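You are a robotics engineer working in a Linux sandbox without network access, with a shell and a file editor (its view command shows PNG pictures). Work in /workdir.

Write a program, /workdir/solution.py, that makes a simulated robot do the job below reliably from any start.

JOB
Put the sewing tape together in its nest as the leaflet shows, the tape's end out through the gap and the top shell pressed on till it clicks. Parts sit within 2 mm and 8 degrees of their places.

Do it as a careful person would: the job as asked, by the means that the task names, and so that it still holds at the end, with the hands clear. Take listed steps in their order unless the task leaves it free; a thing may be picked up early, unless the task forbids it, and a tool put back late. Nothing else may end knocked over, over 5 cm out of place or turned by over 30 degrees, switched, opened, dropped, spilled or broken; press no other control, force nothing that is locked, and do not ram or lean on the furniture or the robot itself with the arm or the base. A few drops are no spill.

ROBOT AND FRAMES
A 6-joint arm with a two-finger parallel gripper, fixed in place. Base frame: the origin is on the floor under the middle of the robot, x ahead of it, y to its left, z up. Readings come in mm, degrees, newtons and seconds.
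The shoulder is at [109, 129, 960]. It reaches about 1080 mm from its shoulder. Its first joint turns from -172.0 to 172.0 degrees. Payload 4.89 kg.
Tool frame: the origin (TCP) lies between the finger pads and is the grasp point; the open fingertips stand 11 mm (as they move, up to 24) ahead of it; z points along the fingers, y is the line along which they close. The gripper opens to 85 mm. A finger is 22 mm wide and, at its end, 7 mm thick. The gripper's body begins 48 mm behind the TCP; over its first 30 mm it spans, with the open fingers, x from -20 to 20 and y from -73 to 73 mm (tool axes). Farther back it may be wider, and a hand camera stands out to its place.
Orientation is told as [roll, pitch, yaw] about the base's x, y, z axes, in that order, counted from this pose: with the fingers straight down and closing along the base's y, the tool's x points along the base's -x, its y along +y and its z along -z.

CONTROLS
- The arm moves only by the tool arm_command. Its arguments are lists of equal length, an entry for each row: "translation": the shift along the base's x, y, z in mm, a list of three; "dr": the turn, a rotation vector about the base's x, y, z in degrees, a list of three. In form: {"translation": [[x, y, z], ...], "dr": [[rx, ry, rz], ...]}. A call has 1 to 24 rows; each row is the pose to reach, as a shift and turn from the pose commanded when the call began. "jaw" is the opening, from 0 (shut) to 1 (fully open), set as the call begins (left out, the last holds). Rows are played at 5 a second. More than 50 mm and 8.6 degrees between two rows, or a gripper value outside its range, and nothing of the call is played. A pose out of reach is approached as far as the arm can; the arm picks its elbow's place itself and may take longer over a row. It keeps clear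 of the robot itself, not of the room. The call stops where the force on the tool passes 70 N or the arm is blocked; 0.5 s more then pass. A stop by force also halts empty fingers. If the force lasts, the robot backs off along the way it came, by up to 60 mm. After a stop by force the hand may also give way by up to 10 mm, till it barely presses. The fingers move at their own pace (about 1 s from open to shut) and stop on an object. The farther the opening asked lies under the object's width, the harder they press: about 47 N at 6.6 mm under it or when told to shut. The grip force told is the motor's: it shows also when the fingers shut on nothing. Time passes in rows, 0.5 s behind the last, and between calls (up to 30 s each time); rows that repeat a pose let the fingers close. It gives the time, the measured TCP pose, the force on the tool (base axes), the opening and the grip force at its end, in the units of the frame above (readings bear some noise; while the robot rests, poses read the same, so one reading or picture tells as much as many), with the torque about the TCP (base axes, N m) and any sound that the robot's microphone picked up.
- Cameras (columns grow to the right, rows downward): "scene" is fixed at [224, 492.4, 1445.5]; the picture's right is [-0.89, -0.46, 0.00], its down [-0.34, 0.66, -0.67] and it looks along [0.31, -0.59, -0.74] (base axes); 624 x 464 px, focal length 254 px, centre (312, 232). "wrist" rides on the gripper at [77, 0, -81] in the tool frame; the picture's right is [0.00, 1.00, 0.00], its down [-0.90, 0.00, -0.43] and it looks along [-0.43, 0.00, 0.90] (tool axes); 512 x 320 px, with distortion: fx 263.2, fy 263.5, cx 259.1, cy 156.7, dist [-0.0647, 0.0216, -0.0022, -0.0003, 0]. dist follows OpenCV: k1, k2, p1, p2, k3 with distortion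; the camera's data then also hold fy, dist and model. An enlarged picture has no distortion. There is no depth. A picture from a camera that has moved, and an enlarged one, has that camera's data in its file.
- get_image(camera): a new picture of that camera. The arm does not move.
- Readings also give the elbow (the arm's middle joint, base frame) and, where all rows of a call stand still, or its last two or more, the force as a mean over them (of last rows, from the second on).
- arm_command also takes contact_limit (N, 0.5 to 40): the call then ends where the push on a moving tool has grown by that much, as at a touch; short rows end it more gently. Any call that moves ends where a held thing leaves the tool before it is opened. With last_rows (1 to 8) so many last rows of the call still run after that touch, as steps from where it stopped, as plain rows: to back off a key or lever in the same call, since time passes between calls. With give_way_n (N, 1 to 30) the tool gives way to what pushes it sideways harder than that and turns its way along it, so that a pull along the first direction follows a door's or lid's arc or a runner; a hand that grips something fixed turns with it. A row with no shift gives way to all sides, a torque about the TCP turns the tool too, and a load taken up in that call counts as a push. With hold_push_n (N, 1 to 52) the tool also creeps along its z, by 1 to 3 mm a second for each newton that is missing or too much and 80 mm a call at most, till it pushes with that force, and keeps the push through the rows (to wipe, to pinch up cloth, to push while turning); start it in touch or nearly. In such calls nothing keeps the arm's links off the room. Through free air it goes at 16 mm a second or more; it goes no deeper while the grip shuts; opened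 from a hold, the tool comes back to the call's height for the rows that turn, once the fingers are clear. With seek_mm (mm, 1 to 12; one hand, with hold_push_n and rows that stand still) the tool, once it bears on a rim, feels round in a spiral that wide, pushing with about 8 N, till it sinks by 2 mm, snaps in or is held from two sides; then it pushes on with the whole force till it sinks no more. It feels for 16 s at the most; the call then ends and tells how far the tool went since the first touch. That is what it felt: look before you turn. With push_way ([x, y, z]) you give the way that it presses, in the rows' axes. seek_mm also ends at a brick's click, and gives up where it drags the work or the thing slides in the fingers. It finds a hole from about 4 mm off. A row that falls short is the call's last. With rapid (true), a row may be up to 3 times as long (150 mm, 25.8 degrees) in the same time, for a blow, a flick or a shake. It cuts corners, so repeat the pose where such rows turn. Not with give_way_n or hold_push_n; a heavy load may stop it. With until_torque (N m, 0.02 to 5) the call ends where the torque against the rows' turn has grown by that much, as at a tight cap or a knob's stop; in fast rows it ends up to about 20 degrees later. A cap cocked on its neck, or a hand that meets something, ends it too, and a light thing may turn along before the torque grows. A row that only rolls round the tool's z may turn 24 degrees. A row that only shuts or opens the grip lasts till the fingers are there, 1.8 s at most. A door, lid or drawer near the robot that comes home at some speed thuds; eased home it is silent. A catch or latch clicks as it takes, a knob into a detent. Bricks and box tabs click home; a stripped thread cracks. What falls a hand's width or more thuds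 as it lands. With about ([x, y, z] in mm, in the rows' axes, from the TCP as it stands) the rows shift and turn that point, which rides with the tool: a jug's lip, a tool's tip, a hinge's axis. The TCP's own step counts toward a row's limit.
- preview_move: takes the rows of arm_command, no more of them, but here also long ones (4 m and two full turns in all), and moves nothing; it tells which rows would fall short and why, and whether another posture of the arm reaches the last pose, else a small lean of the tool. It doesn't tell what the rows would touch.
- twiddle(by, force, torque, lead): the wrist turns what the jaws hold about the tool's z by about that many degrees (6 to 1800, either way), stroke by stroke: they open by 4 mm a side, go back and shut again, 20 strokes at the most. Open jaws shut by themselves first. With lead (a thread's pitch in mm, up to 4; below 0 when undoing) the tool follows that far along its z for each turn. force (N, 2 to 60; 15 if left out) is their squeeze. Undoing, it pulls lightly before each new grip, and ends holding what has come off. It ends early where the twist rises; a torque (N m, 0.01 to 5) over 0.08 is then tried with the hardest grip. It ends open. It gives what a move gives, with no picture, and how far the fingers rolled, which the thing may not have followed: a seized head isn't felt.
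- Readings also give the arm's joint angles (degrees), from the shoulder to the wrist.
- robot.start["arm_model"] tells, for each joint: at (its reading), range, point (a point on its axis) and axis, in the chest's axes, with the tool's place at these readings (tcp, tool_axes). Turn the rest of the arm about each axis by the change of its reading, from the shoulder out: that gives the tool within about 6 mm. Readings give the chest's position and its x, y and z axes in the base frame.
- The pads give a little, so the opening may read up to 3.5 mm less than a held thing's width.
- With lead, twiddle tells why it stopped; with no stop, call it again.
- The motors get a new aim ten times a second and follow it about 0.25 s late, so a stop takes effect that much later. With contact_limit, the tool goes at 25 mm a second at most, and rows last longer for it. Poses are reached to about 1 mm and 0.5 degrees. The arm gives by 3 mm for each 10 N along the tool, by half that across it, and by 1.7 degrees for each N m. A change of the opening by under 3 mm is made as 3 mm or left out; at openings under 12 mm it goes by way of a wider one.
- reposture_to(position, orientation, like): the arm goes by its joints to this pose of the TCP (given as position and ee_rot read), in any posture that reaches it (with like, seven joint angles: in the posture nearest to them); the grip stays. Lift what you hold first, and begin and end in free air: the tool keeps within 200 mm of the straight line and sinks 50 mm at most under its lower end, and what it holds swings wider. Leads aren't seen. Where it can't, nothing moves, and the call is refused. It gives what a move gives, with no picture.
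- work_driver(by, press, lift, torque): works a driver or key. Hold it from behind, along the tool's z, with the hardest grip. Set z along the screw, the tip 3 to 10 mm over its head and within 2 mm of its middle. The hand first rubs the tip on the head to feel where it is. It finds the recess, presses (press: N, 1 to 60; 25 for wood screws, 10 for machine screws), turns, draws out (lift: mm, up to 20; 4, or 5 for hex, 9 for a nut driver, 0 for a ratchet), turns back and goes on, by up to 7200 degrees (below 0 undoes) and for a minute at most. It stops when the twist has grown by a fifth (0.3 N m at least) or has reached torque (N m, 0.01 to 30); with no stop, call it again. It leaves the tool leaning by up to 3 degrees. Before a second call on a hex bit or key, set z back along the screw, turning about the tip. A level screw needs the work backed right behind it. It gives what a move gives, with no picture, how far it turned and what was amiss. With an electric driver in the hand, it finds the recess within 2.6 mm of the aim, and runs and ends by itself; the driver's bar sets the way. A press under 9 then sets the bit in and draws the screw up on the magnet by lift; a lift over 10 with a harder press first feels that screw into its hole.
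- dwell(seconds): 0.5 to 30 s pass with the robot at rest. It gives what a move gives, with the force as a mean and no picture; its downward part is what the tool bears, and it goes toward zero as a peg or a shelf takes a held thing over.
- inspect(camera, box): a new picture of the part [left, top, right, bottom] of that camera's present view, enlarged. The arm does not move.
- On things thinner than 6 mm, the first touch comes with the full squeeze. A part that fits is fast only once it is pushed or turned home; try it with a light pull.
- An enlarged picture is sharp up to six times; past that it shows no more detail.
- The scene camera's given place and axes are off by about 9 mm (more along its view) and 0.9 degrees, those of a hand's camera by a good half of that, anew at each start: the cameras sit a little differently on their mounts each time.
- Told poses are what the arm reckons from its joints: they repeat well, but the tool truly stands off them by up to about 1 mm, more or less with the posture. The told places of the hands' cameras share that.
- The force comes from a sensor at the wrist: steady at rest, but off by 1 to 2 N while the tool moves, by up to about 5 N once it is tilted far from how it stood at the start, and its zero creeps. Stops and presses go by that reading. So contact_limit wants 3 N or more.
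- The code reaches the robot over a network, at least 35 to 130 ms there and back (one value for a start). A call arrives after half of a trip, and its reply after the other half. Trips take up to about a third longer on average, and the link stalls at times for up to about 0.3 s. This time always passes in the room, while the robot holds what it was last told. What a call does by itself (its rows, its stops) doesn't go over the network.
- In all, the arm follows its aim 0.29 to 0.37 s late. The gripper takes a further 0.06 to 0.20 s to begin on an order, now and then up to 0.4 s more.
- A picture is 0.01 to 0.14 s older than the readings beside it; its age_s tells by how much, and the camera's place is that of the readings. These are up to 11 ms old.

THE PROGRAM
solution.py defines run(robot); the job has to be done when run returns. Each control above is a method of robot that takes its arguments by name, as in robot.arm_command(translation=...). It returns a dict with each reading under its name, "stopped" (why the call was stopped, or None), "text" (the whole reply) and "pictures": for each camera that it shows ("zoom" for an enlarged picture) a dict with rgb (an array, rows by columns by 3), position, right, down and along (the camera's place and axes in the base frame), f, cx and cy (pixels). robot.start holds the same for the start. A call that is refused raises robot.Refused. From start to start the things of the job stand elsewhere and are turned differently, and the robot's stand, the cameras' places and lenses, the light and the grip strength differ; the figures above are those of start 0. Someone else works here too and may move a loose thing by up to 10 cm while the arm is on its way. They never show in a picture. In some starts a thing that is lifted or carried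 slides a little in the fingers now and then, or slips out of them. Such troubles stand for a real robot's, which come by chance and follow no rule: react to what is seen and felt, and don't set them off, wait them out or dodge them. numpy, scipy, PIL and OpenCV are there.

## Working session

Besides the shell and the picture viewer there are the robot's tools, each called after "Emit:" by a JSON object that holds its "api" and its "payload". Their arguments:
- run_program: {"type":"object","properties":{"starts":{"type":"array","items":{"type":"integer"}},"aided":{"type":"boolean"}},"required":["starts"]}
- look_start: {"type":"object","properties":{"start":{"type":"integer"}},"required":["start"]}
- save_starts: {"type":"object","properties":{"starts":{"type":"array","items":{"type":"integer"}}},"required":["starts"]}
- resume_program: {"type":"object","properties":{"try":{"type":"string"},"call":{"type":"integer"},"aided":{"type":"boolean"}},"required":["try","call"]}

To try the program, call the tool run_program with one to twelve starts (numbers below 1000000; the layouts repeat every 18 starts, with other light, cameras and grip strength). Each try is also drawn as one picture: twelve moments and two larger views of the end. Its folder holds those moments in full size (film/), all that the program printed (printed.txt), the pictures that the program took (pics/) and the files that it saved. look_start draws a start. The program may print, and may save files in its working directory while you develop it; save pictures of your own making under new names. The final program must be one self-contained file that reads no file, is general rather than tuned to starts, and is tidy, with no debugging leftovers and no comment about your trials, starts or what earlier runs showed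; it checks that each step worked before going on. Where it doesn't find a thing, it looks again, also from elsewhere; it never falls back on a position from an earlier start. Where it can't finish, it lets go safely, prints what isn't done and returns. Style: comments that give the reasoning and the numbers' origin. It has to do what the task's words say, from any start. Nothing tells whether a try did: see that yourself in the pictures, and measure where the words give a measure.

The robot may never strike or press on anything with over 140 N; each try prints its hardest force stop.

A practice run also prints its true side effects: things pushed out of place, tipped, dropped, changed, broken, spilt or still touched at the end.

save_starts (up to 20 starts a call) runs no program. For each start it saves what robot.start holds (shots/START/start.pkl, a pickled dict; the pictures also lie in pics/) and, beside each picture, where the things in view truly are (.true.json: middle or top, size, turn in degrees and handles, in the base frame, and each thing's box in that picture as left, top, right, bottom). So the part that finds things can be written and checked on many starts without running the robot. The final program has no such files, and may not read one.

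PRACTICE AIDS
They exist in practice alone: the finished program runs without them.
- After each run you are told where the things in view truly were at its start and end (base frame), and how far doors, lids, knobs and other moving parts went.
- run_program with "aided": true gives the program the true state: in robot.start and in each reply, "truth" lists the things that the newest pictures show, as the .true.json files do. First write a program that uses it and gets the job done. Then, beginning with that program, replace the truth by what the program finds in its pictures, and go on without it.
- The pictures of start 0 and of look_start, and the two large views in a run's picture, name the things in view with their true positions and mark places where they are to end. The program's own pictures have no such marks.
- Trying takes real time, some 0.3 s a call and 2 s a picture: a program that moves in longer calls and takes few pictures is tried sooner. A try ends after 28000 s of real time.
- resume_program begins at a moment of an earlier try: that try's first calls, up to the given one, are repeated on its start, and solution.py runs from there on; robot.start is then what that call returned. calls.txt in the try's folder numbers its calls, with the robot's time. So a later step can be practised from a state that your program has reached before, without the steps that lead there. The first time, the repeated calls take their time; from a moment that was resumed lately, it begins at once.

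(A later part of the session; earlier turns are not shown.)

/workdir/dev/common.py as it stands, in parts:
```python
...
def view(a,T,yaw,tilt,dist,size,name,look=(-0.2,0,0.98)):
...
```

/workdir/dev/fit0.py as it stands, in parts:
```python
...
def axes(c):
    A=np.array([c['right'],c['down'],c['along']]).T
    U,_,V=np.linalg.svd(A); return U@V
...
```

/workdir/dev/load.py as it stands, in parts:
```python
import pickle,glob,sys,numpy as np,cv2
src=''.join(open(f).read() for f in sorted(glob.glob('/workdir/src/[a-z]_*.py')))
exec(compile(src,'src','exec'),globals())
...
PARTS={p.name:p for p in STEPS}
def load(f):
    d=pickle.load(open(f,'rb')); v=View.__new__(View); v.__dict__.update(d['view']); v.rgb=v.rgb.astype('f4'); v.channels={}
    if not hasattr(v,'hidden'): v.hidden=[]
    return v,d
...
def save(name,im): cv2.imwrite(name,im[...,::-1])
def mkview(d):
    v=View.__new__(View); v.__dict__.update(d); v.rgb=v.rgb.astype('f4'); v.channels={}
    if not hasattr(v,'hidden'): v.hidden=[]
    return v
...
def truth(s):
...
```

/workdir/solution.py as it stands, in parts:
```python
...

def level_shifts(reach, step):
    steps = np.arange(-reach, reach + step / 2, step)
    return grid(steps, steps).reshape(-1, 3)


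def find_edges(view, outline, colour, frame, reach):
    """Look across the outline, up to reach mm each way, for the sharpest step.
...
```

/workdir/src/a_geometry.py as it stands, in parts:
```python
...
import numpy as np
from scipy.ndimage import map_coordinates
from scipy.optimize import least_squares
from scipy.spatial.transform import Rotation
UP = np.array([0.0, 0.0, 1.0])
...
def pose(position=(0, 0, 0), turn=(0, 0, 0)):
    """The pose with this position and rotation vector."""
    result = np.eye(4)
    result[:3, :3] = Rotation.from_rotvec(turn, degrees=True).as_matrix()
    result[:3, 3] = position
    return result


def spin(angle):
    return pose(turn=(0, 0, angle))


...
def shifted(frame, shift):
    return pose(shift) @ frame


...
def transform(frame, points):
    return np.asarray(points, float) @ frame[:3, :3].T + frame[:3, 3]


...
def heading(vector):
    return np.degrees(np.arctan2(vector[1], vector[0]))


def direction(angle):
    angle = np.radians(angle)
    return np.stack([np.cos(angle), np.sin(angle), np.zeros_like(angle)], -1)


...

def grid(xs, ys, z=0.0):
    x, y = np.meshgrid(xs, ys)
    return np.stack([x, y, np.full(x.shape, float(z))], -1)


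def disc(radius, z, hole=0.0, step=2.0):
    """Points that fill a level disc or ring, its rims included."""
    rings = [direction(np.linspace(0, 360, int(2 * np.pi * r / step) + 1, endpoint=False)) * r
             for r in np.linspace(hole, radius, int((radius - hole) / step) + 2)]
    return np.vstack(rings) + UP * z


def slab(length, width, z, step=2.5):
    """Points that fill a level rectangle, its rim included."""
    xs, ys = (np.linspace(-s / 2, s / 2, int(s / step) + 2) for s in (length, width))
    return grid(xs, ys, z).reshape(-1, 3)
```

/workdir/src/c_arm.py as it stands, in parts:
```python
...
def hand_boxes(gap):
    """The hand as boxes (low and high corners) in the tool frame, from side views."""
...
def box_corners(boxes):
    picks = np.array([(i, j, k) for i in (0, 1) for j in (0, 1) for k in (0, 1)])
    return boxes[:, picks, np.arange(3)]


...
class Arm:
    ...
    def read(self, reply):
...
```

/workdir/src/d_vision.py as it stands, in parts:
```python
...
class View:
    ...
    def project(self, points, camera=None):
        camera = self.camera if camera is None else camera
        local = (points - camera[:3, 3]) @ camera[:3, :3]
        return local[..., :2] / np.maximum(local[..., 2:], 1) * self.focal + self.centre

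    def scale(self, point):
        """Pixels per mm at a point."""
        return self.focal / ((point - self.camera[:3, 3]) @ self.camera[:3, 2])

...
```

View /tmp/w/m.png

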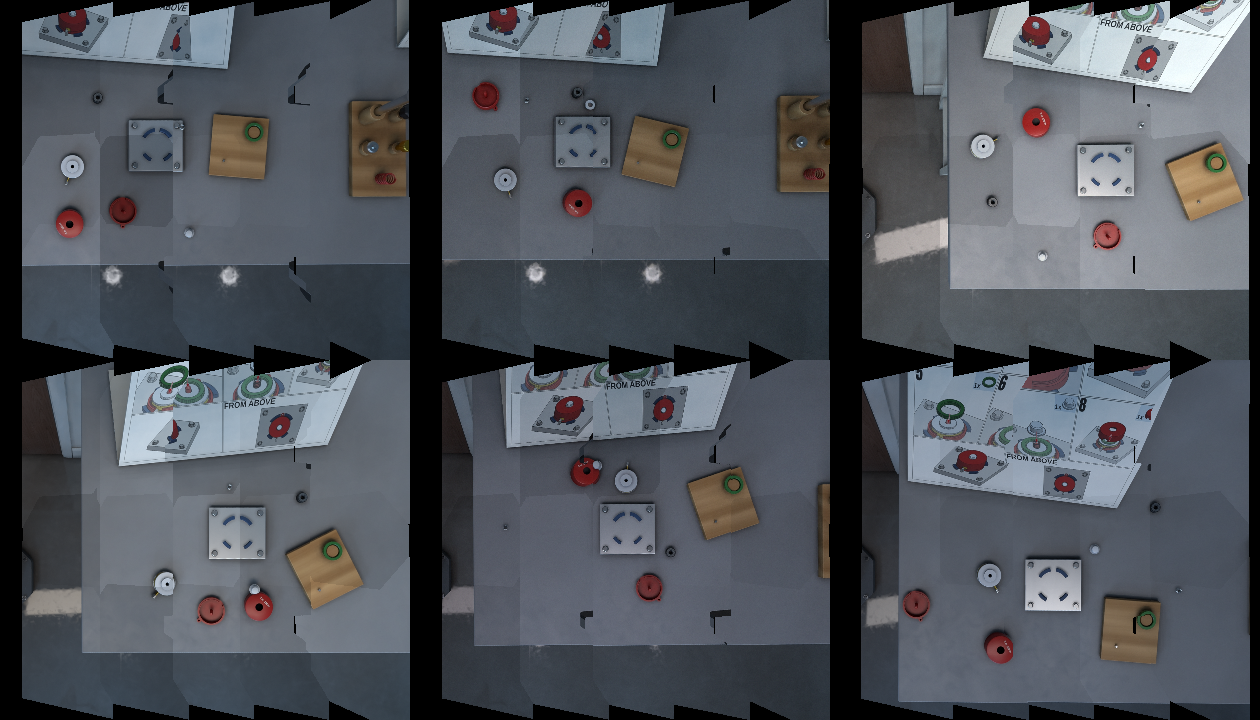

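```bash
cd /workdir && cat > /tmp/w/ls.py <<'E'
exec(open('/workdir/dev/load.py').read())
ims=[]
for f in sorted(glob.glob('/workdir/runs/01[1-6]_start*/n*.pkl')):
    v,d=load(f)
    if d['part']=='button spring':
        F=d['frame']; ray=F[:3,3]-v.camera[:3,3]
        print(f[14:],d['tag'],F[:3,3],'%.2f'%d['share'],'off-nadir %.0f'%np.degrees(np.arccos(-ray[2]/np.linalg.norm(ray))),'scale %.1f'%v.scale(F[:3,3]),v.rgb.shape)
        u=v.project(transform(F,UP*3.5)); h=8*v.scale(F[:3,3])
        im=cv2.getRectSubPix(v.rgb,(int(2*h),int(2*h)),tuple(map(float,u))); ims.append(cv2.resize(im,(200,200),interpolation=cv2.INTER_CUBIC).clip(0,255).astype('u1'))
while len(ims)%7: ims.append(ims[0]*0)
save('/tmp/w/m.png',np.vstack([np.hstack(ims[i:i+7]) for i in range(0,len(ims),7)]))
T=truth(0)
for k in T: print(k,T[k].get('size'),T[k].get('foot_top_z'))
E
python3 /tmp/w/ls.py
```

```text
011_start1/n028_sight.pkl sight [642.56 229.81 734.31] 0.86 off-nadir 0 scale 8.8 (320, 512, 3)
011_start1/n029_second.pkl second [642.76 229.92 729.92] 0.56 off-nadir 29 scale 10.0 (320, 512, 3)
011_start1/n030_hold.pkl hold [641.9  230.87 754.74] 0.69 off-nadir 36 scale 11.9 (320, 512, 3)
013_start1/n031_sight.pkl sight [642.6  229.74 735.46] 0.74 off-nadir 0 scale 8.8 (320, 512, 3)
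013_start1/n032_second.pkl second [642.85 229.87 730.65] 0.54 off-nadir 29 scale 9.8 (320, 512, 3)
013_start1/n033_hold.pkl hold [642.34 229.12 755.24] 0.72 off-nadir 36 scale 12.2 (320, 512, 3)
013_start1/n034_hold.pkl hold [710.84 169.79 774.52] 0.72 off-nadir 35 scale 12.2 (320, 512, 3)
013_start1/n036_hold.pkl hold [710.61 169.02 758.4 ] 0.82 off-nadir 35 scale 12.3 (320, 512, 3)
013_start1/n037_hold.pkl hold [710.67 169.23 758.45] 0.47 off-nadir 35 scale 12.3 (320, 512, 3)
013_start1/n038_sight.pkl sight [710.79 170.12 759.62] 0.71 off-nadir 0 scale 10.3 (320, 512, 3)
013_start14/n032_sight.pkl sight [778.11 100.39 734.17] 0.79 off-nadir 0 scale 10.4 (320, 512, 3)
013_start14/n033_second.pkl second [778.13 100.3  730.29] 0.76 off-nadir 29 scale 9.9 (320, 512, 3)
013_start14/n034_hold.pkl hold [777.61 100.18 755.01] 0.56 off-nadir 36 scale 12.4 (320, 512, 3)
013_start14/n035_hold.pkl hold [710.64 171.61 773.81] 0.66 off-nadir 37 scale 12.1 (320, 512, 3)
013_start14/n037_hold.pkl hold [710.41 170.98 758.04] 0.79 off-nadir 37 scale 12.2 (320, 512, 3)
013_start14/n038_hold.pkl hold [710.43 171.   758.04] 0.87 off-nadir 37 scale 12.2 (320, 512, 3)
013_start14/n039_sight.pkl sight [710.65 171.35 756.17] 0.76 off-nadir 0 scale 9.9 (320, 512, 3)
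013_start16/n028_sight.pkl sight [751.44 364.2  742.81] 0.93 off-nadir 1 scale 9.2 (320, 512, 3)
013_start16/n029_second.pkl second [751.55 363.95 729.2 ] 0.08 off-nadir 26 scale 9.4 (320, 512, 3)
013_start16/n030_sight.pkl sight [751.32 364.01 742.84] 0.96 off-nadir 1 scale 9.1 (320, 512, 3)
013_start16/n031_second.pkl second [751.1  364.28 731.25] 0.07 off-nadir 26 scale 9.6 (320, 512, 3)
013_start16/n032_sight.pkl sight [751.59 363.91 742.82] 0.96 off-nadir 1 scale 9.1 (320, 512, 3)
013_start16/n033_second.pkl second [751.69 363.89 729.28] 0.11 off-nadir 26 scale 9.4 (320, 512, 3)
013_start16/n034_sight.pkl sight [751.4  364.27 742.69] 0.90 off-nadir 0 scale 9.3 (320, 512, 3)
013_start16/n035_second.pkl second [751.62 364.35 730.12] 0.11 off-nadir 26 scale 9.6 (320, 512, 3)
013_start17/n030_sight.pkl sight [691.9  255.38 742.31] 0.96 off-nadir 0 scale 11.1 (320, 512, 3)
013_start17/n031_second.pkl second [691.84 255.75 732.43] 0.12 off-nadir 29 scale 9.7 (320, 512, 3)
013_start17/n032_sight.pkl sight [692.1  255.38 742.87] 0.93 off-nadir 0 scale 11.0 (320, 512, 3)
013_start17/n033_second.pkl second [692.21 255.7  732.21] 0.10 off-nadir 29 scale 9.5 (320, 512, 3)
013_start17/n034_sight.pkl sight [691.86 255.17 742.43] 0.99 off-nadir 0 scale 11.1 (320, 512, 3)
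013_start17/n035_second.pkl second [692.13 255.28 731.77] 0.72 off-nadir 29 scale 9.6 (320, 512, 3)
013_start17/n036_hold.pkl hold [692.02 256.74 756.48] 0.65 off-nadir 37 scale 12.3 (320, 512, 3)
013_start17/n037_hold.pkl hold [710.05 119.29 773.58] 0.65 off-nadir 37 scale 12.1 (320, 512, 3)
013_start17/n039_hold.pkl hold [709.65 117.78 759.69] 0.68 off-nadir 38 scale 12.0 (320, 512, 3)
013_start17/n040_hold.pkl hold [709.66 117.76 759.69] 0.73 off-nadir 38 scale 12.0 (320, 512, 3)
013_start17/n041_sight.pkl sight [709.59 118.37 760.99] 0.71 off-nadir 0 scale 10.4 (320, 512, 3)
lower tape shell [54.0, 62.0, 21.0] [730.0, 751.0]
spring drum [19.0, 20.0, 8.0] [730.0, 738.0]
tape spool [45.0, 61.0, 14.0] [730.0, 744.0]
brake ring [35.0, 36.0, 4.0] [749.0, 753.0]
button spring [8.0, 9.0, 7.0] [742.0, 749.0]
rewind button [19.0, 20.0, 9.0] [730.0, 739.0]
top tape shell [54.0, 54.0, 16.0] [730.0, 746.0]
small parts board [110.0, 120.0, 22.0] [730.0, 752.0]
sewing tape leaflet [420.0, 193.0, 265.0] [730.0, 995.0]
press ram [26.0, 26.0, 110.0] [742.0, 852.0]
eyelet die [22.0, 22.0, 24.0] [742.0, 766.0]
return spring [21.0, 22.0, 26.0] [742.0, 768.0]
tooling rack [108.0, 190.0, 44.0] [730.0, 774.0]
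stop screw [22.0, 22.0, 33.0] [743.0, 776.0]
clamp knob [28.0, 28.0, 39.0] [744.0, 783.0]
```

View /tmp/w/m.png

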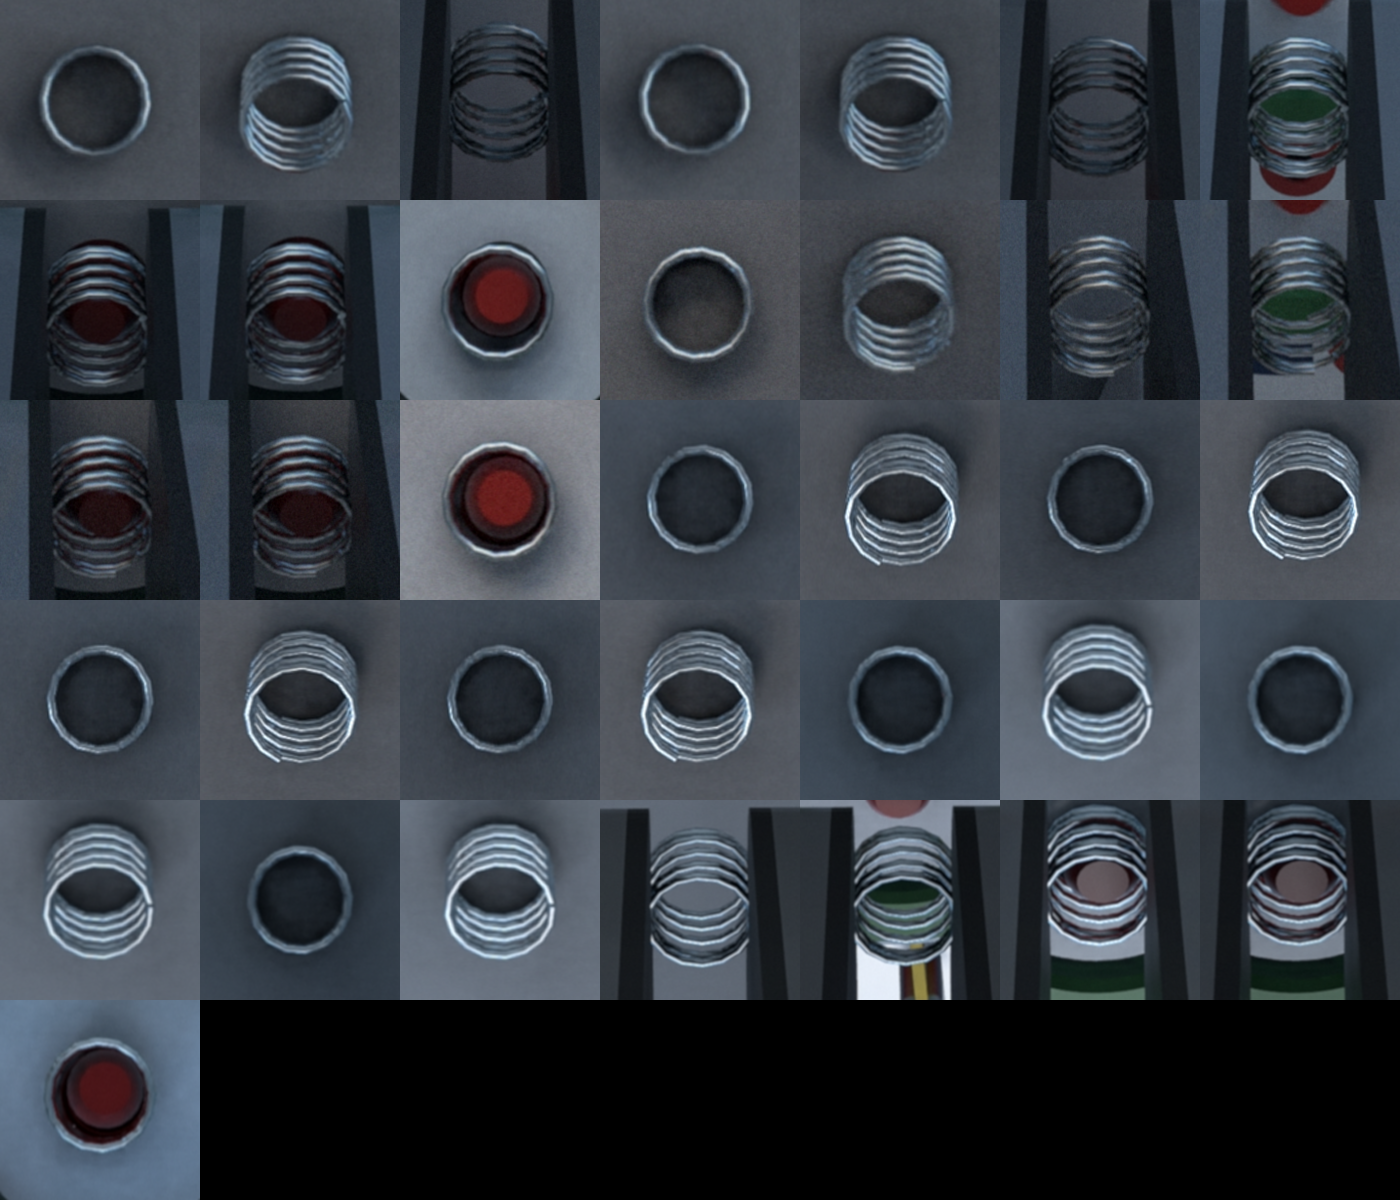

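```bash
cd /workdir && python3 - <<'E'
import re
s=open('src/a_geometry.py').read()
s=s.replace("from scipy.ndimage import map_coordinates\n","")
s=s.replace('''def grid(xs''','''def turned_about(frame, point, turn):
    """The pose after a turn (a rotation vector in the base's axes) about a point."""
    return pose(point, turn) @ shifted(frame, -np.asarray(point, float))


def grid(xs''')
s=s.replace('''def disc(radius''','''def level_shifts(reach, step):
    steps = np.arange(-reach, reach + step / 2, step)
    return grid(steps, steps).reshape(-1, 3)


def disc(radius''')
open('src/a_geometry.py','w').write(s)
E
cat > src/b_things.py <<'E'


# ---------------------------------------------------------------- the things
# All sizes were measured in calibrated, enlarged pictures of the things.

@dataclass
class Outline:
    """Samples of a thing's edges. Each sample has three candidate points; the one
    that stands out farthest along the sample's normal is the edge in a picture."""
    colour: str             # the picture channel in which the edges show
    points: np.ndarray
    normals: np.ndarray
    sides: np.ndarray       # 1 or -1 for an edge that shows only from above or below

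    def __add__(self, other):
        return Outline(self.colour, np.vstack([self.points, other.points]),
                       np.vstack([self.normals, other.normals]), np.r_[self.sides, other.sides])


def rim(colour, profile, hole=False, side=0, angles=range(0, 360, 5)):
    """The outline of a round wall, given as up to three (radius, height) corners."""
    out = direction(np.array(angles, float))
    points = np.stack([out * r + UP * z for r, z in (profile * 3)[:3]], 1)
    return Outline(colour, points, -out if hole else out, np.full(len(out), side))


def helix(radius, foot, lead, turns):
    angles = np.arange(0, 360 * turns, 12.5)
    outline = rim('wire', [(radius, foot)], angles=angles)
    outline.points += UP * lead * angles[:, None, None] / 360
    return outline


def nest_arc(first, last):
    """One of the nest's arcs: radii 27.3 to 34, 3.9 high, chamfered inside."""
    angles = np.arange(first + 4, last - 3.9, 2.0)
    outline = (rim('dark', [(34, 0), (34, 3.9)], angles=angles)
               + rim('dark', [(27.3, 0), (27.3, 2.6), (28.6, 3.9)], hole=True, angles=angles))
    for angle, facing in ((first, first - 90), (last, last + 90)):
        for radius in (30, 31, 32, 33):
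            end = rim('dark', [(radius, 0), (radius, 3.9)], angles=[angle])
            end.normals[:] = direction(facing)
            outline += end
    return outline


# The nest's frame lies on its plate, x toward the wide gap for the tape. The
# eyelet goes into the narrow gap on the other side.
NEST_ARCS = ((30, 58), (-58, -30), (122, 170), (-170, -122))
NEST_OUTLINE = sum((nest_arc(*arc) for arc in NEST_ARCS[1:]), nest_arc(*NEST_ARCS[0]))
NEST_ARC_TOPS = np.vstack([direction(np.arange(a, b + 1, 2.0)) * r + UP * 3.9
                           for a, b in NEST_ARCS for r in (27.5, 29.5, 32, 34)])
PLATE_SIZE = np.array([102.0, 110.0])
PLATE_HEIGHT = 12.0
PLATE_BOLTS = np.array([(x, y, 0.0) for x in (-40, 40) for y in (-44, 44)])
NEST_SURFACE = np.vstack([slab(*PLATE_SIZE, 0), NEST_ARC_TOPS]
                         + [disc(r, z) + bolt for bolt in PLATE_BOLTS for r, z in ((6.5, 1.2), (5.2, 6))])
LEAFLET_WIDTH, LEAFLET_LENGTH, LEAFLET_SLOPE = 420.0, 330.0, 54.0


@dataclass(eq=False)
class Part:
    name: str
    outline: Outline
    tiers: tuple            # (radius, height, bore) of the tubes that it is made of
    width: float            # across the wall that the fingers take
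    tips: tuple             # the fingertips' heights over its foot for a grip, best first
    seat: float             # its foot's height over the nest's plate when it is in place
    probe: tuple            # an opening, and the height over its foot that such fingers touch
    tumbles: tuple = (90,)  # the slants at which it can rest when it has fallen over
    keyed: bool = False     # whether its turn about its axis matters
    extra: np.ndarray = field(default_factory=lambda: np.zeros((0, 3)))

    @property
    def radius(self):
        return max(tier[0] for tier in self.tiers)

    @property
    def height(self):
        return max(tier[1] for tier in self.tiers)

    @property
    def span(self):
        """The size of a picture that shows it whole."""
        return 2 * np.hypot(*self.surface().T[:2]).max() + 14

    def surface(self):
        return np.vstack([disc(*tier) for tier in self.tiers] + [disc(self.radius, 0, self.radius), self.extra])

    def middle(self, frame):
        return transform(frame, UP * self.height / 2)


LOWER = Part('lower shell', rim('red', [(26.8, 0.3), (27, 7), (24.6, 9)]),
             ((27, 7, 24.9), (24.9, 9, 23.3), (23.3, 2), (2.9, 21)),
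             54, (1.5, 4.3), 0.0, (44, 9), (), True, slab(8, 7.6, 6) + (-31, 0, 0))
DRUM = Part('spring drum', rim('dark', [(9.95, 0.6), (9.95, 7.1), (9.2, 8)]),
            ((10, 8),), 20, (2.8, 4.5), 2.0, (9, 8))
SPOOL = Part('spool', rim('white', [(22.55, 0.3), (22.55, 10.7)]) + rim('white', [(3.3, 14)], True, 1),
             ((22.5, 10.7), (12, 14)), 45, (6, 8), 2.0, (30, 10.7), (), True,
             slab(16, 4, 10) + (30.5, 0, 0))
RING = Part('brake ring', rim('green', [(17.7, 0), (17.7, 4)])
            + rim('green', [(12.4, 0.8), (12.4, 3.2), (13.1, 4)], True),
            ((17.7, 4),), 35.4, (-1, 0.9, 2), 12.7, (27, 4), ())
SPRING = Part('button spring', helix(4.05, 0.3, 1.55, 5),
              ((4.3, 6.7),), 8.4, (1.2, 3), 16.0, (0, 6.7))
BUTTON = Part('rewind button', rim('white', [(10, 0.2), (10, 1.6), (6.1, 9)])
              + rim('white', [(6.05, 9)], side=1) + rim('white', [(4.7, 0)], True, -1),
              ((10, 1.6), (7, 9)), 14, (2.5, 4.5), 18.0, (0, 9), (114, 180))
TOP = Part('top shell', rim('red', [(27, 0.3), (27, 14.6), (26.3, 15.3)]) + rim('red', [(7.35, 16.1)], True),
           ((27, 16),), 54, (4, 7), 8.0, (27, 16), (), True)
STEPS = (LOWER, DRUM, SPOOL, RING, SPRING, BUTTON, TOP)
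E
cat > src/d_vision.py <<'E'


# ---------------------------------------------------------------- pictures

def smooth(image, sigma):
    return cv2.GaussianBlur(image, (0, 0), max(sigma, 0.3))


def sample(image, pixels):
    """The picture's values at an array of pixels; outside it they are NaN."""
    rows = pixels.reshape(len(pixels), -1, 2).astype(np.float32)
    values = cv2.remap(image, rows, None, cv2.INTER_LINEAR, borderValue=(np.nan,) * 3)
    return values.reshape(pixels.shape[:-1] + image.shape[2:])


def channel(rgb, colour):
    """One channel of a picture in which things of that colour are high. Ratios
    are used, so neither exposure nor shadows matter much."""
    red, green, blue = np.moveaxis(rgb + 12, -1, 0)
    if colour == 'red':
        return 3 * (red - (green + blue) / 2) / (red + green + blue)
    if colour == 'green':
        return 4 * (green - (red + blue) / 2) / (red + green + blue)
    return -np.log(red + green) if colour == 'dark' else np.log(red + green)


def linear_channel(rgb, colour):
    """The same in linear light, where the lens's blur does not shift an edge."""
    red, green, blue = np.moveaxis(smooth((rgb / 255) ** 2.2, 0.9), -1, 0)
    return {'red': red - (green + blue) / 2, 'green': green - (red + blue) / 2,
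            'dark': -red - green}.get(colour, red + green)


def camera_frame(picture):
    frame = pose(picture['position'])
    u, _, v = np.linalg.svd(np.array([picture[k] for k in ('right', 'down', 'along')], float).T)
    frame[:3, :3] = u @ v
    return frame


class View:
    """An enlarged picture of the hand camera. error is the camera's true pose in
    its told frame. The mask is NaN where something stands in front."""

    def __init__(self, picture, error):
        self.rgb = picture['rgb'].astype(np.float32)
        self.focal = picture['f']
        self.centre = np.array([picture['cx'], picture['cy']]) - 0.5
        self.told = camera_frame(picture)
        self.camera = self.told @ error
        self.mask = np.zeros(self.rgb.shape[:2], np.float32)

    def project(self, points, camera=None):
        camera = self.camera if camera is None else camera
        local = (points - camera[:3, 3]) @ camera[:3, :3]
        return local[..., :2] / np.maximum(local[..., 2:], 1) * self.focal + self.centre

    def scale(self, point):
        """Pixels per mm at a point."""
        return self.focal / ((point - self.camera[:3, 3]) @ self.camera[:3, 2])

    def sight(self, point):
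        """The direction in which the camera sees a point."""
        ray = point - self.camera[:3, 3]
        return ray / np.linalg.norm(ray)

    def hide(self, points):
        """Leave out what lies behind the convex hull of these points."""
        cv2.fillConvexPoly(self.mask, cv2.convexHull(self.project(points).astype(np.int32)), np.nan)

    def channel(self, colour, blur=0.9):
        return channel(smooth(self.rgb, max(blur, 0.9)), colour) + self.mask

    def shows(self, points):
        return ~np.isnan(sample(self.mask, self.project(points)))

    def colours(self, points):
        return sample(self.rgb + self.mask[..., None], self.project(points))


# ---------------------------------------------------------------- outline fitting

def visible_edge(view, outline, frame):
    """The outline's points that form the edge in this view (in the thing's
    frame), and the edge's normals in the picture."""
    pixels = view.project(transform(frame, outline.points))
    foot = outline.points[:, 0]
    along = view.project(transform(frame, foot + 0.1 * np.cross(UP, outline.normals))) - pixels[:, 0]
    outward = view.project(transform(frame, foot + 0.1 * outline.normals)) - pixels[:, 0]
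    normals = along[:, ::-1] * (1, -1)
    normals *= np.sign((normals * outward).sum(1))[:, None]
    normals /= np.linalg.norm(normals, axis=1)[:, None] + 1e-12
    points = outline.points[np.arange(len(foot)), (pixels * normals[:, None]).sum(2).argmax(1)]
    facing = outline.sides * (view.sight(frame[:3, 3]) @ frame[:3, 2]) <= 0
    return points[facing], normals[facing]


def contrast(image, colour, pixels, across):
    """How strongly an edge shows at these pixels. Bare wire shows as a bright
    ridge, and white things can be shaded darker than the ground."""
    inner, outer = sample(image, pixels - across), sample(image, pixels + across)
    if colour == 'wire':
        return sample(image, pixels) - np.maximum(inner, outer)
    return np.maximum(inner - outer, 0.6 * (outer - inner)) if colour == 'white' else inner - outer


def scorer(view, outline, point, blur):
    """A function that tells how well, from 0 to 1, an outline near a point fits the
    picture at each of many shifts of a pose. blur (mm) matches the shifts' spacing."""
    scale = view.scale(point)
    image = view.channel(outline.colour, 0.4 * blur * scale)

    def scores(frame, shifts):
        points, normals = visible_edge(view, outline, frame)
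        pixels = view.project(transform(frame, points) + shifts[:, None])
        steps = contrast(image, outline.colour, pixels, normals * max(blur * scale, 1.5))
        seen = np.maximum(np.isfinite(steps).sum(1), 0.6 * len(points))
        return np.tanh(np.nan_to_num(steps) / 0.2).sum(1) / seen
    return scores


def search(views, outline, frames, shifts, blur):
    """The best of several poses at the best of many shifts, and its score."""
    scorers = [scorer(view, outline, frames[0][:3, 3], blur) for view in views]
    table = np.array([np.mean([scores(frame, shifts) for scores in scorers], 0) for frame in frames])
    row, column = np.unravel_index(table.argmax(), table.shape)
    return shifted(frames[row], shifts[column]), float(table.max())


def find_edges(view, outline, frame, reach):
    """Look across the outline, up to reach mm each way, for the sharpest edge.
    Returns the outline's points, the edge's pixels and normals, and how many
    points were in sight."""
    points, normals = visible_edge(view, outline, frame)
    pixels, scale = view.project(transform(frame, points)), view.scale(frame[:3, 3])
    wire = outline.colour == 'wire'
    # The spring's coils lie under a millimetre apart in a picture.
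    width = max((min(reach, 0.35) if wire else reach) * scale, 2.0)
    offsets = np.arange(-width, width + 0.01, 0.25)
    lines = pixels[:, None] + offsets[:, None] * normals[:, None]
    across = normals[:, None] * (0.4 * scale if wire else 1.0)
    strength = steps = contrast(view.channel(outline.colour), outline.colour, lines, across)
    if reach < 1 and not wire:
        steps = contrast(linear_channel(view.rgb, outline.colour), outline.colour, lines, across)
    seen = np.isfinite(strength).all(1)
    best = np.nan_to_num(steps).argmax(1)
    good = seen & (best > 0) & (best < len(offsets) - 1) & (strength[np.arange(len(best)), best] > 0.025)
    return points[good], (pixels + offsets[best, None] * normals)[good], normals[good], seen.sum()


def misfit(view, edges, frame, camera=None):
    """How far (mm) the found edges lie outside the outline at this pose."""
    points, pixels, normals, _ = edges
    offsets = pixels - view.project(transform(frame, points), camera)
    return (offsets * normals).sum(1) / view.scale(frame[:3, 3])


def fit(views, outline, frame, leeway, axes=np.eye(3)):
    """Refine a pose so that the outline lies on the edges of all views.

    leeway tells how far (mm, degrees) the pose may plausibly move along and
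    about the axes. Blur makes things look a little fatter or thinner, so an even
    margin is fitted too. Returns the pose and the share of the outline that
    matches in the worst view."""
    leeway = np.r_[leeway, 0.08]

    def moved(x):
        change = x * leeway
        return shifted(turned_about(frame, frame[:3, 3], axes @ change[3:6]), axes @ change[:3])

    def errors(x):
        return [misfit(view, e, moved(x)) - x[6] * leeway[6] for view, e in zip(views, edges)]

    def cost(x):
        scaled = np.concatenate(errors(x)) / 0.1
        return np.r_[np.sign(scaled) * np.sqrt(np.log1p(scaled ** 2)), 1.5 * x]

    x = np.zeros(7)
    for reach in (1.2, 0.7, 0.45):
        edges = [find_edges(view, outline, moved(x), reach) for view in views]
        x = least_squares(cost, x, method='lm').x
    near = 0.13 if outline.colour == 'wire' else 0.22
    shares = [np.sum(np.abs(error) < near) / max(e[3], 24) for error, e in zip(errors(x), edges)]
    return moved(x), float(min(shares))
E
python3 - <<'E'
s=open('/workdir/dev/load.py').read()
s=s.replace("src=''.join(open(f).read() for f in sorted(glob.glob('/workdir/src/[a-z]_*.py')))","src=''.join(open(f).read() for f in sorted(glob.glob('/workdir/src/[a-z]_*.py')))")
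s=s[:s.index('def load(f)')]+'''def mkview(d,margin=0.7):
    v=View.__new__(View); v.__dict__.update(d); v.rgb=v.rgb.astype('f4')
    if 'mask' not in d:
        v.mask=np.zeros(v.rgb.shape[:2],'f4')
        for c in list(transform(v.tool,box_corners(hand_boxes(v.gap)[:6]+np.array([[-margin],[margin]]))))+d.get('hidden',[]): v.hide(c)
    v.mask=v.mask.astype('f4')
    return v
def load(f):
    d=pickle.load(open(f,'rb')); return mkview(d['view']),d
def overlay(v,outline,frame,img=None,k=2,gain=1.0):
    im=(v.rgb*gain if img is None else np.repeat(((img-np.nanpercentile(img,1))/(np.nanpercentile(img,99)-np.nanpercentile(img,1))*255)[...,None],3,2)).clip(0,255).astype('u1')
    im=cv2.resize(im,None,fx=k,fy=k,interpolation=cv2.INTER_CUBIC)
    if outline is not None:
        pts,_=visible_edge(v,outline,frame); P=transform(frame,pts)
        for u in v.project(P[v.shows(P)]): cv2.circle(im,tuple(np.round(u*k+(k-1)/2).astype(int)),1,(255,255,0),-1)
    return im
def crop(v,part,F,n=200,h=None,draw=True):
    h=(h or part.span/2)*v.scale(F[:3,3]); k=n/(2*h); u=v.project(part.middle(F))
    im=overlay(v,part.outline if draw else None,F,k=k)
    return cv2.getRectSubPix(im,(n,n),tuple(map(float,u*k)))
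def tile(ims,cols):
    ims=list(ims)
    while len(ims)%cols: ims.append(ims[0]*0)
    return np.vstack([np.hstack(ims[i:i+cols]) for i in range(0,len(ims),cols)])
def label(im,t): im=np.ascontiguousarray(im); cv2.putText(im,t,(2,12),0,.4,(0,255,255),1); return im
def save(name,im): cv2.imwrite(name,im[...,::-1])
def survey(s):
    d=pickle.load(open(glob.glob(f'/workdir/runs/03[12]_start{s}/sv.pkl')[0],'rb')); return [mkview(x,7) for x in d['views']],d['T']
import json
TN={'lower shell':'lower tape shell','spring drum':'spring drum','spool':'tape spool','brake ring':'brake ring','button spring':'button spring','rewind button':'rewind button','top shell':'top tape shell'}
def truth(s):
    s%=18; T={}
    for f in glob.glob(f'/workdir/runs/00[56]_start{s}/truth.pkl'):
        d=pickle.load(open(f,'rb'))
        for k in d:
            t=d[k] if isinstance(d,dict) else k; T.setdefault(t['name'],t)
    for f in glob.glob(f'/workdir/shots/{s}/pics/*.true.json'):
        for t in json.load(open(f))['things']: T[t['name']]=t
    T.update(survey(s+18)[1]); return T
'''
open('/workdir/dev/load.py','w').write(s)
E
cat > /tmp/w/hx.py <<'E'
exec(open('/workdir/dev/load.py').read())
pairs=[('011_start1',28),('013_start1',31),('013_start14',32),('013_start16',28),('013_start16',32),('013_start17',30),('013_start17',34)]
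data=[]
for r,n in pairs:
    a,_=load(f'/workdir/runs/{r}/n{n:03d}_sight.pkl'); b,d=load(f'/workdir/runs/{r}/n{n+1:03d}_second.pkl')
    F=pose(np.r_[d['frame'][:2,3],d['nest'][2,3]-12]); data.append((a,b,F))
for hand in (1,-1):
  for lead in (1.2,1.3,1.4,1.5,1.6):
    o=helix(4.05,0.3,lead,5); o.points[...,1]*=hand; o.normals[:,1]*=hand
    res=[]
    for a,b,F in data:
        sh=np.vstack([level_shifts(.8,.1)+UP*z for z in np.arange(-1,1.6,.25)])
        G,s=search([a,b],o,[F@spin(k) for k in range(0,360,45)],sh,.4); res.append((s,G[2,3]-F[2,3]))
    res=np.array(res); print(hand,lead,res[:,0].mean().round(3),res.T.ravel())
E
python3 /tmp/w/hx.py
```

```text
1 1.2 0.364 [0.36 0.34 0.33 0.43 0.41 0.37 0.3  1.   1.   1.5  0.75 1.5  1.5  1.5 ]
1 1.3 0.361 [0.36 0.34 0.33 0.4  0.42 0.37 0.3  0.5  0.75 1.5  1.   1.25 1.5  1.5 ]
1 1.4 0.378 [0.37 0.35 0.34 0.42 0.42 0.42 0.33 0.   0.5  1.5  1.25 1.25 1.   1.25]
1 1.5 0.394 [ 0.39  0.37  0.35  0.45  0.43  0.44  0.33 -0.25  0.25  1.    0.25  0.25  0.75  1.  ]
1 1.6 0.398 [ 0.4   0.38  0.36  0.46  0.44  0.43  0.32  1.    1.25  0.75  0.25 -0.25  1.    0.75]
-1 1.2 0.358 [0.36 0.34 0.33 0.41 0.4  0.37 0.3  0.75 1.   1.25 1.   1.   1.5  1.5 ]
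-1 1.3 0.357 [0.36 0.34 0.32 0.41 0.4  0.38 0.29 0.   0.5  0.5  0.5  1.25 1.5  1.5 ]
-1 1.4 0.362 [0.37 0.34 0.32 0.41 0.39 0.43 0.28 0.75 1.   1.25 0.75 0.   1.5  1.25]
-1 1.5 0.371 [0.4  0.37 0.32 0.4  0.38 0.46 0.28 0.5  1.   1.5  0.5  0.5  1.5  1.5 ]
-1 1.6 0.374 [0.41 0.39 0.32 0.41 0.38 0.44 0.28 0.5  0.75 1.5  0.5  0.75 1.5  1.25]
```

```bash
cd /workdir && cat > /tmp/w/hx2.py <<'E'
exec(open('/workdir/dev/load.py').read())
pairs=[('011_start1',28),('013_start1',31),('013_start14',32),('013_start16',28),('013_start16',32),('013_start17',30),('013_start17',34)]
data=[]
for r,n in pairs:
    a,_=load(f'/workdir/runs/{r}/n{n:03d}_sight.pkl'); b,d=load(f'/workdir/runs/{r}/n{n+1:03d}_second.pkl')
    F=pose(np.r_[d['frame'][:2,3],d['nest'][2,3]-12]); data.append((a,b,F))
for R in (3.95,4.05,4.15):
  for lead in (1.45,1.55,1.6,1.7,1.8):
    o=helix(R,0.3,lead,5); res=[]
    for a,b,F in data:
        sh=np.vstack([level_shifts(.8,.2)+UP*z for z in np.arange(-2,1.6,.4)])
        G,s=search([a,b],o,[F@spin(k) for k in range(0,360,60)],sh,.35)
        G,share=fit([a,b],o,G,(1,1,1,.1,.1,30)); _,s=search([a,b],o,[G],np.zeros((1,3)),.35)
        res.append((s,share,G[2,3]-F[2,3]))
    res=np.array(res); print(R,lead,res.mean(0).round(3),res[:,2])
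ims=[]
SPRING.outline=o=helix(4.05,0.3,1.6,5)
for a,b,F in data:
    sh=np.vstack([level_shifts(.8,.2)+UP*z for z in np.arange(-2,1.6,.4)])
    G,s=search([a,b],o,[F@spin(k) for k in range(0,360,60)],sh,.35)
    G,share=fit([a,b],o,G,(1,1,1,.1,.1,30)); ims+=[crop(b,SPRING,G,300,7)]
save('/tmp/w/m.png',tile(ims,4))
E
python3 /tmp/w/hx2.py
```

```text
3.95 1.45 [0.12 0.37 1.19] [1.34 0.92 1.6  0.65 1.32 1.21 1.32]
3.95 1.55 [0.15 0.39 1.28] [1.39 1.   1.67 0.98 1.19 1.29 1.42]
3.95 1.6 [0.15 0.4  1.24] [1.32 1.17 1.62 0.9  1.15 1.21 1.34]
3.95 1.7 [0.15 0.38 1.27] [1.16 1.33 1.46 1.06 1.05 1.35 1.46]
3.95 1.8 [0.16 0.35 1.27] [1.3  1.2  1.28 1.51 0.96 1.24 1.44]
4.05 1.45 [0.36 0.39 0.81] [ 0.07  0.2   1.57 -0.01  1.34  1.2   1.27]
4.05 1.55 [0.37 0.44 0.52] [ 0.04  0.44  1.4  -0.03  0.19  0.76  0.84]
4.05 1.6 [0.36 0.44 0.18] [-0.06 -0.16  0.22 -0.44 -0.23  1.2   0.76]
4.05 1.7 [0.37 0.43 0.55] [ 0.09  1.02  1.46 -0.37 -0.06  0.75  0.95]
4.05 1.8 [0.35 0.39 0.59] [ 1.31  1.17  1.3  -0.83 -0.83  1.2   0.79]
4.15 1.45 [ 0.31  0.39 -0.37] [-0.25  0.19 -0.71 -0.29 -1.27  0.49 -0.76]
4.15 1.55 [ 0.32  0.39 -0.92] [-1.2  -1.05 -1.14 -0.29 -1.62  0.01 -1.13]
4.15 1.6 [ 0.33  0.42 -1.14] [-1.61 -1.2  -1.34 -0.42 -1.78 -0.37 -1.28]
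4.15 1.7 [ 0.32  0.43 -1.45] [-1.92 -1.52 -1.7  -1.29 -1.78 -0.32 -1.6 ]
4.15 1.8 [ 0.3   0.39 -1.64] [-2.16 -2.07 -2.07 -1.55 -0.58 -1.17 -1.87]
```

View /tmp/w/m.png

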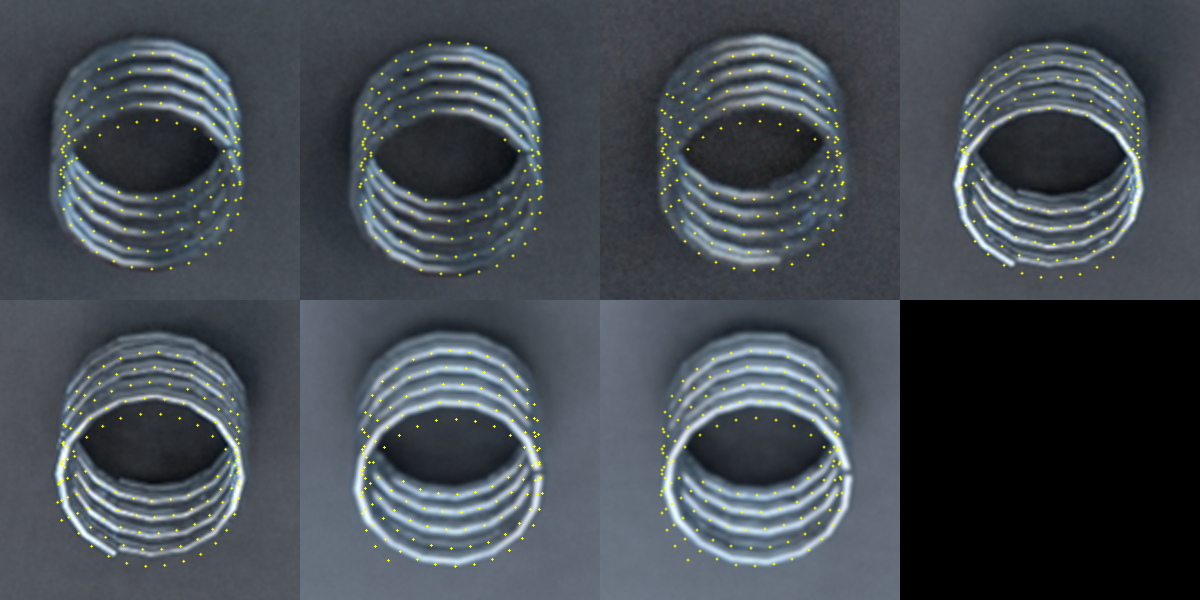

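```bash
cd /workdir && cat > /tmp/w/hx2.py <<'E'
exec(open('/workdir/dev/load.py').read())
pairs=[('011_start1',28),('013_start1',31),('013_start14',32),('013_start16',28),('013_start16',32),('013_start17',30),('013_start17',34)]
data=[]
for r,n in pairs:
    a,_=load(f'/workdir/runs/{r}/n{n:03d}_sight.pkl'); b,d=load(f'/workdir/runs/{r}/n{n+1:03d}_second.pkl')
    F=pose(np.r_[d['frame'][:2,3],d['nest'][2,3]-12]); 
    G,s=search([a],helix(4.12,0,1.5,5),[F],level_shifts(.8,.04),.3)
    data.append((a,b,G))
for R in (4.05,4.1,4.15):
  for lead in (1.34,1.4,1.45,1.5,1.55,1.6,1.7):
    o=helix(R,0,lead,5); res=[]
    for a,b,F in data:
        r=b.sight(F[:3,3]); side=np.cross(r,UP); side/=np.linalg.norm(side)
        sh=np.array([UP*z+side*y for z in np.arange(-3,1.6,.1) for y in np.arange(-.4,.41,.05)])
        G,s=search([b],o,[F@spin(k) for k in range(0,360,30)],sh,.35)
        res.append((s,G[2,3]-F[2,3]))
    res=np.array(res); print(R,lead,res.mean(0).round(3),res[:,1],res[:,0])
E
python3 /tmp/w/hx2.py
```

```text
4.05 1.34 [-0.01  0.67] [ 0.3  0.7  0.2  0.8 -0.1  1.4  1.4] [-0.02 -0.02 -0.08  0.01  0.03 -0.01  0.  ]
4.05 1.4 [0.05 0.53] [ 0.   0.4  0.1  0.6 -0.2  1.5  1.3] [ 0.02  0.01 -0.05  0.06  0.09  0.11  0.1 ]
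4.05 1.45 [0.1  0.43] [-0.2  0.3  0.   0.5 -0.3  1.4  1.3] [ 0.06  0.05 -0.01  0.12  0.13  0.17  0.16]
4.05 1.5 [0.13 0.4 ] [-0.1  0.1  0.1  0.4 -0.4  1.5  1.2] [0.09 0.08 0.03 0.16 0.16 0.19 0.18]
4.05 1.55 [0.14 0.4 ] [-0.2  0.6  0.   0.3 -0.5  1.5  1.1] [0.1  0.09 0.06 0.19 0.19 0.18 0.17]
4.05 1.6 [0.14 0.33] [ 0.1  0.5 -0.1  0.2 -0.6  1.2  1. ] [0.1  0.1  0.07 0.2  0.2  0.15 0.14]
4.05 1.7 [0.11 0.47] [ 0.5  1.   0.2 -0.1 -0.8  1.5  1. ] [0.07 0.08 0.06 0.16 0.16 0.11 0.11]
4.1 1.34 [-0.05  0.83] [0.1 0.7 0.2 0.9 1.3 1.3 1.3] [-0.06 -0.07 -0.09 -0.02 -0.   -0.05 -0.04]
4.1 1.4 [-0.01  0.51] [ 0.   0.5  0.2  0.7 -0.2  1.2  1.2] [-0.03 -0.05 -0.1   0.04  0.05  0.01  0.01]
4.1 1.45 [0.03 0.47] [ 0.   0.4 -0.1  0.5 -0.3  1.5  1.3] [ 0.01 -0.02 -0.05  0.08  0.11  0.06  0.05]
4.1 1.5 [0.07 0.43] [-0.1  0.4  0.1  0.4 -0.4  1.4  1.2] [ 0.04  0.01 -0.    0.12  0.16  0.08  0.08]
4.1 1.55 [0.09 0.41] [ 0.2  0.3  0.   0.3 -0.5  1.5  1.1] [0.06 0.03 0.03 0.15 0.19 0.08 0.08]
4.1 1.6 [0.1  0.43] [ 0.1  0.5  0.2  0.2 -0.6  1.5  1.1] [0.08 0.05 0.07 0.17 0.2  0.09 0.07]
4.1 1.7 [0.11 0.26] [-0.1  0.6  0.1  0.  -0.8  1.1  0.9] [0.08 0.07 0.09 0.14 0.18 0.11 0.1 ]
4.15 1.34 [-0.06  0.47] [ 0.1  0.6  0.3  0.2 -0.4  1.4  1.1] [-0.05 -0.05 -0.08 -0.06 -0.06 -0.07 -0.07]
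4.15 1.4 [-0.07  0.71] [0.1 0.6 0.  0.7 1.1 1.4 1.1] [-0.08 -0.08 -0.11 -0.06 -0.01 -0.07 -0.08]
4.15 1.45 [-0.06  0.49] [-0.1  0.4  0.4  0.5 -0.3  1.5  1. ] [-0.06 -0.09 -0.1  -0.02  0.03 -0.06 -0.08]
4.15 1.5 [-0.04  0.41] [-0.2  0.3  0.2  0.4 -0.4  1.5  1.1] [-0.06 -0.09 -0.07  0.02  0.07 -0.08 -0.09]
4.15 1.55 [-0.02  0.44] [ 0.3  0.3  0.3  0.3 -0.5  1.1  1.3] [-0.05 -0.07 -0.02  0.05  0.11 -0.07 -0.08]
4.15 1.6 [0.02 0.39] [ 0.1  0.2  0.2  0.2 -0.6  1.5  1.1] [-0.01 -0.03  0.02  0.08  0.13 -0.03 -0.04]
4.15 1.7 [0.06 0.39] [-0.1  0.6  0.4  0.7 -1.2  1.4  0.9] [0.04 0.02 0.08 0.08 0.12 0.04 0.02]
```

```bash
cd /workdir && cat > /tmp/w/hx3.py <<'E'
exec(open('/workdir/dev/load.py').read())
pairs=[('011_start1',28),('013_start14',32),('013_start16',28),('013_start16',32),('013_start17',30),('013_start17',34)]
ims=[]
for r,n in pairs:
    a,_=load(f'/workdir/runs/{r}/n{n:03d}_sight.pkl'); b,d=load(f'/workdir/runs/{r}/n{n+1:03d}_second.pkl')
    F=pose(np.r_[d['frame'][:2,3],d['nest'][2,3]-12]); 
    G,s=search([a],helix(4.12,0,1.5,5),[F],level_shifts(.8,.04),.3)
    rr=np.arange(3,5.2,.1); prof=[np.nanmean(a.colours(transform(G,direction(np.arange(0,360,3.))*q+UP*7))) for q in rr]
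    print(np.round(prof))
    h=heading(b.sight(G[:3,3]))
    # unroll: angle x z on cylinder R
    A,Z=np.meshgrid(np.arange(-90,270,1.)+h,np.arange(10,-3,-.05))
    im=np.nan_to_num(b.colours(transform(G,direction(A)*4.1+UP*Z[...,None]))*1.4).clip(0,255).astype('u1')
    for z in range(-2,10,2): im[int((10-z)/.05),::6]=(255,255,0) if z else (255,0,0)
    ims.append(im)
save('/tmp/w/m.png',tile(ims,3))
E
python3 /tmp/w/hx3.py
```

```text
[ 37.  35.  34.  33.  34.  40.  50.  65.  86. 114. 132. 124.  98.  76.  66.  61.  60.  60.  61.  63.  64.  65.]
[ 36.  34.  32.  31.  34.  44.  59.  73.  92. 124. 148. 139. 108.  83.  72.  67.  65.  66.  66.  68.  69.  70.]
[ 33.  31.  30.  28.  27.  32.  50.  75. 102. 115. 116. 118. 114.  88.  62.  55.  56.  57.  58.  59.  60.  61.]
[ 33.  31.  30.  28.  27.  32.  51.  76. 102. 117. 120. 121. 113.  89.  64.  57.  58.  59.  60.  61.  62.  63.]
[ 26.  25.  23.  22.  25.  34.  51.  74.  98. 111. 113. 112. 104.  82.  62.  53.  52.  53.  54.  55.  55.  56.]
[ 24.  22.  21.  20.  22.  29.  45.  66.  88. 100. 104. 104.  97.  79.  58.  48.  48.  48.  49.  50.  51.  52.]
```

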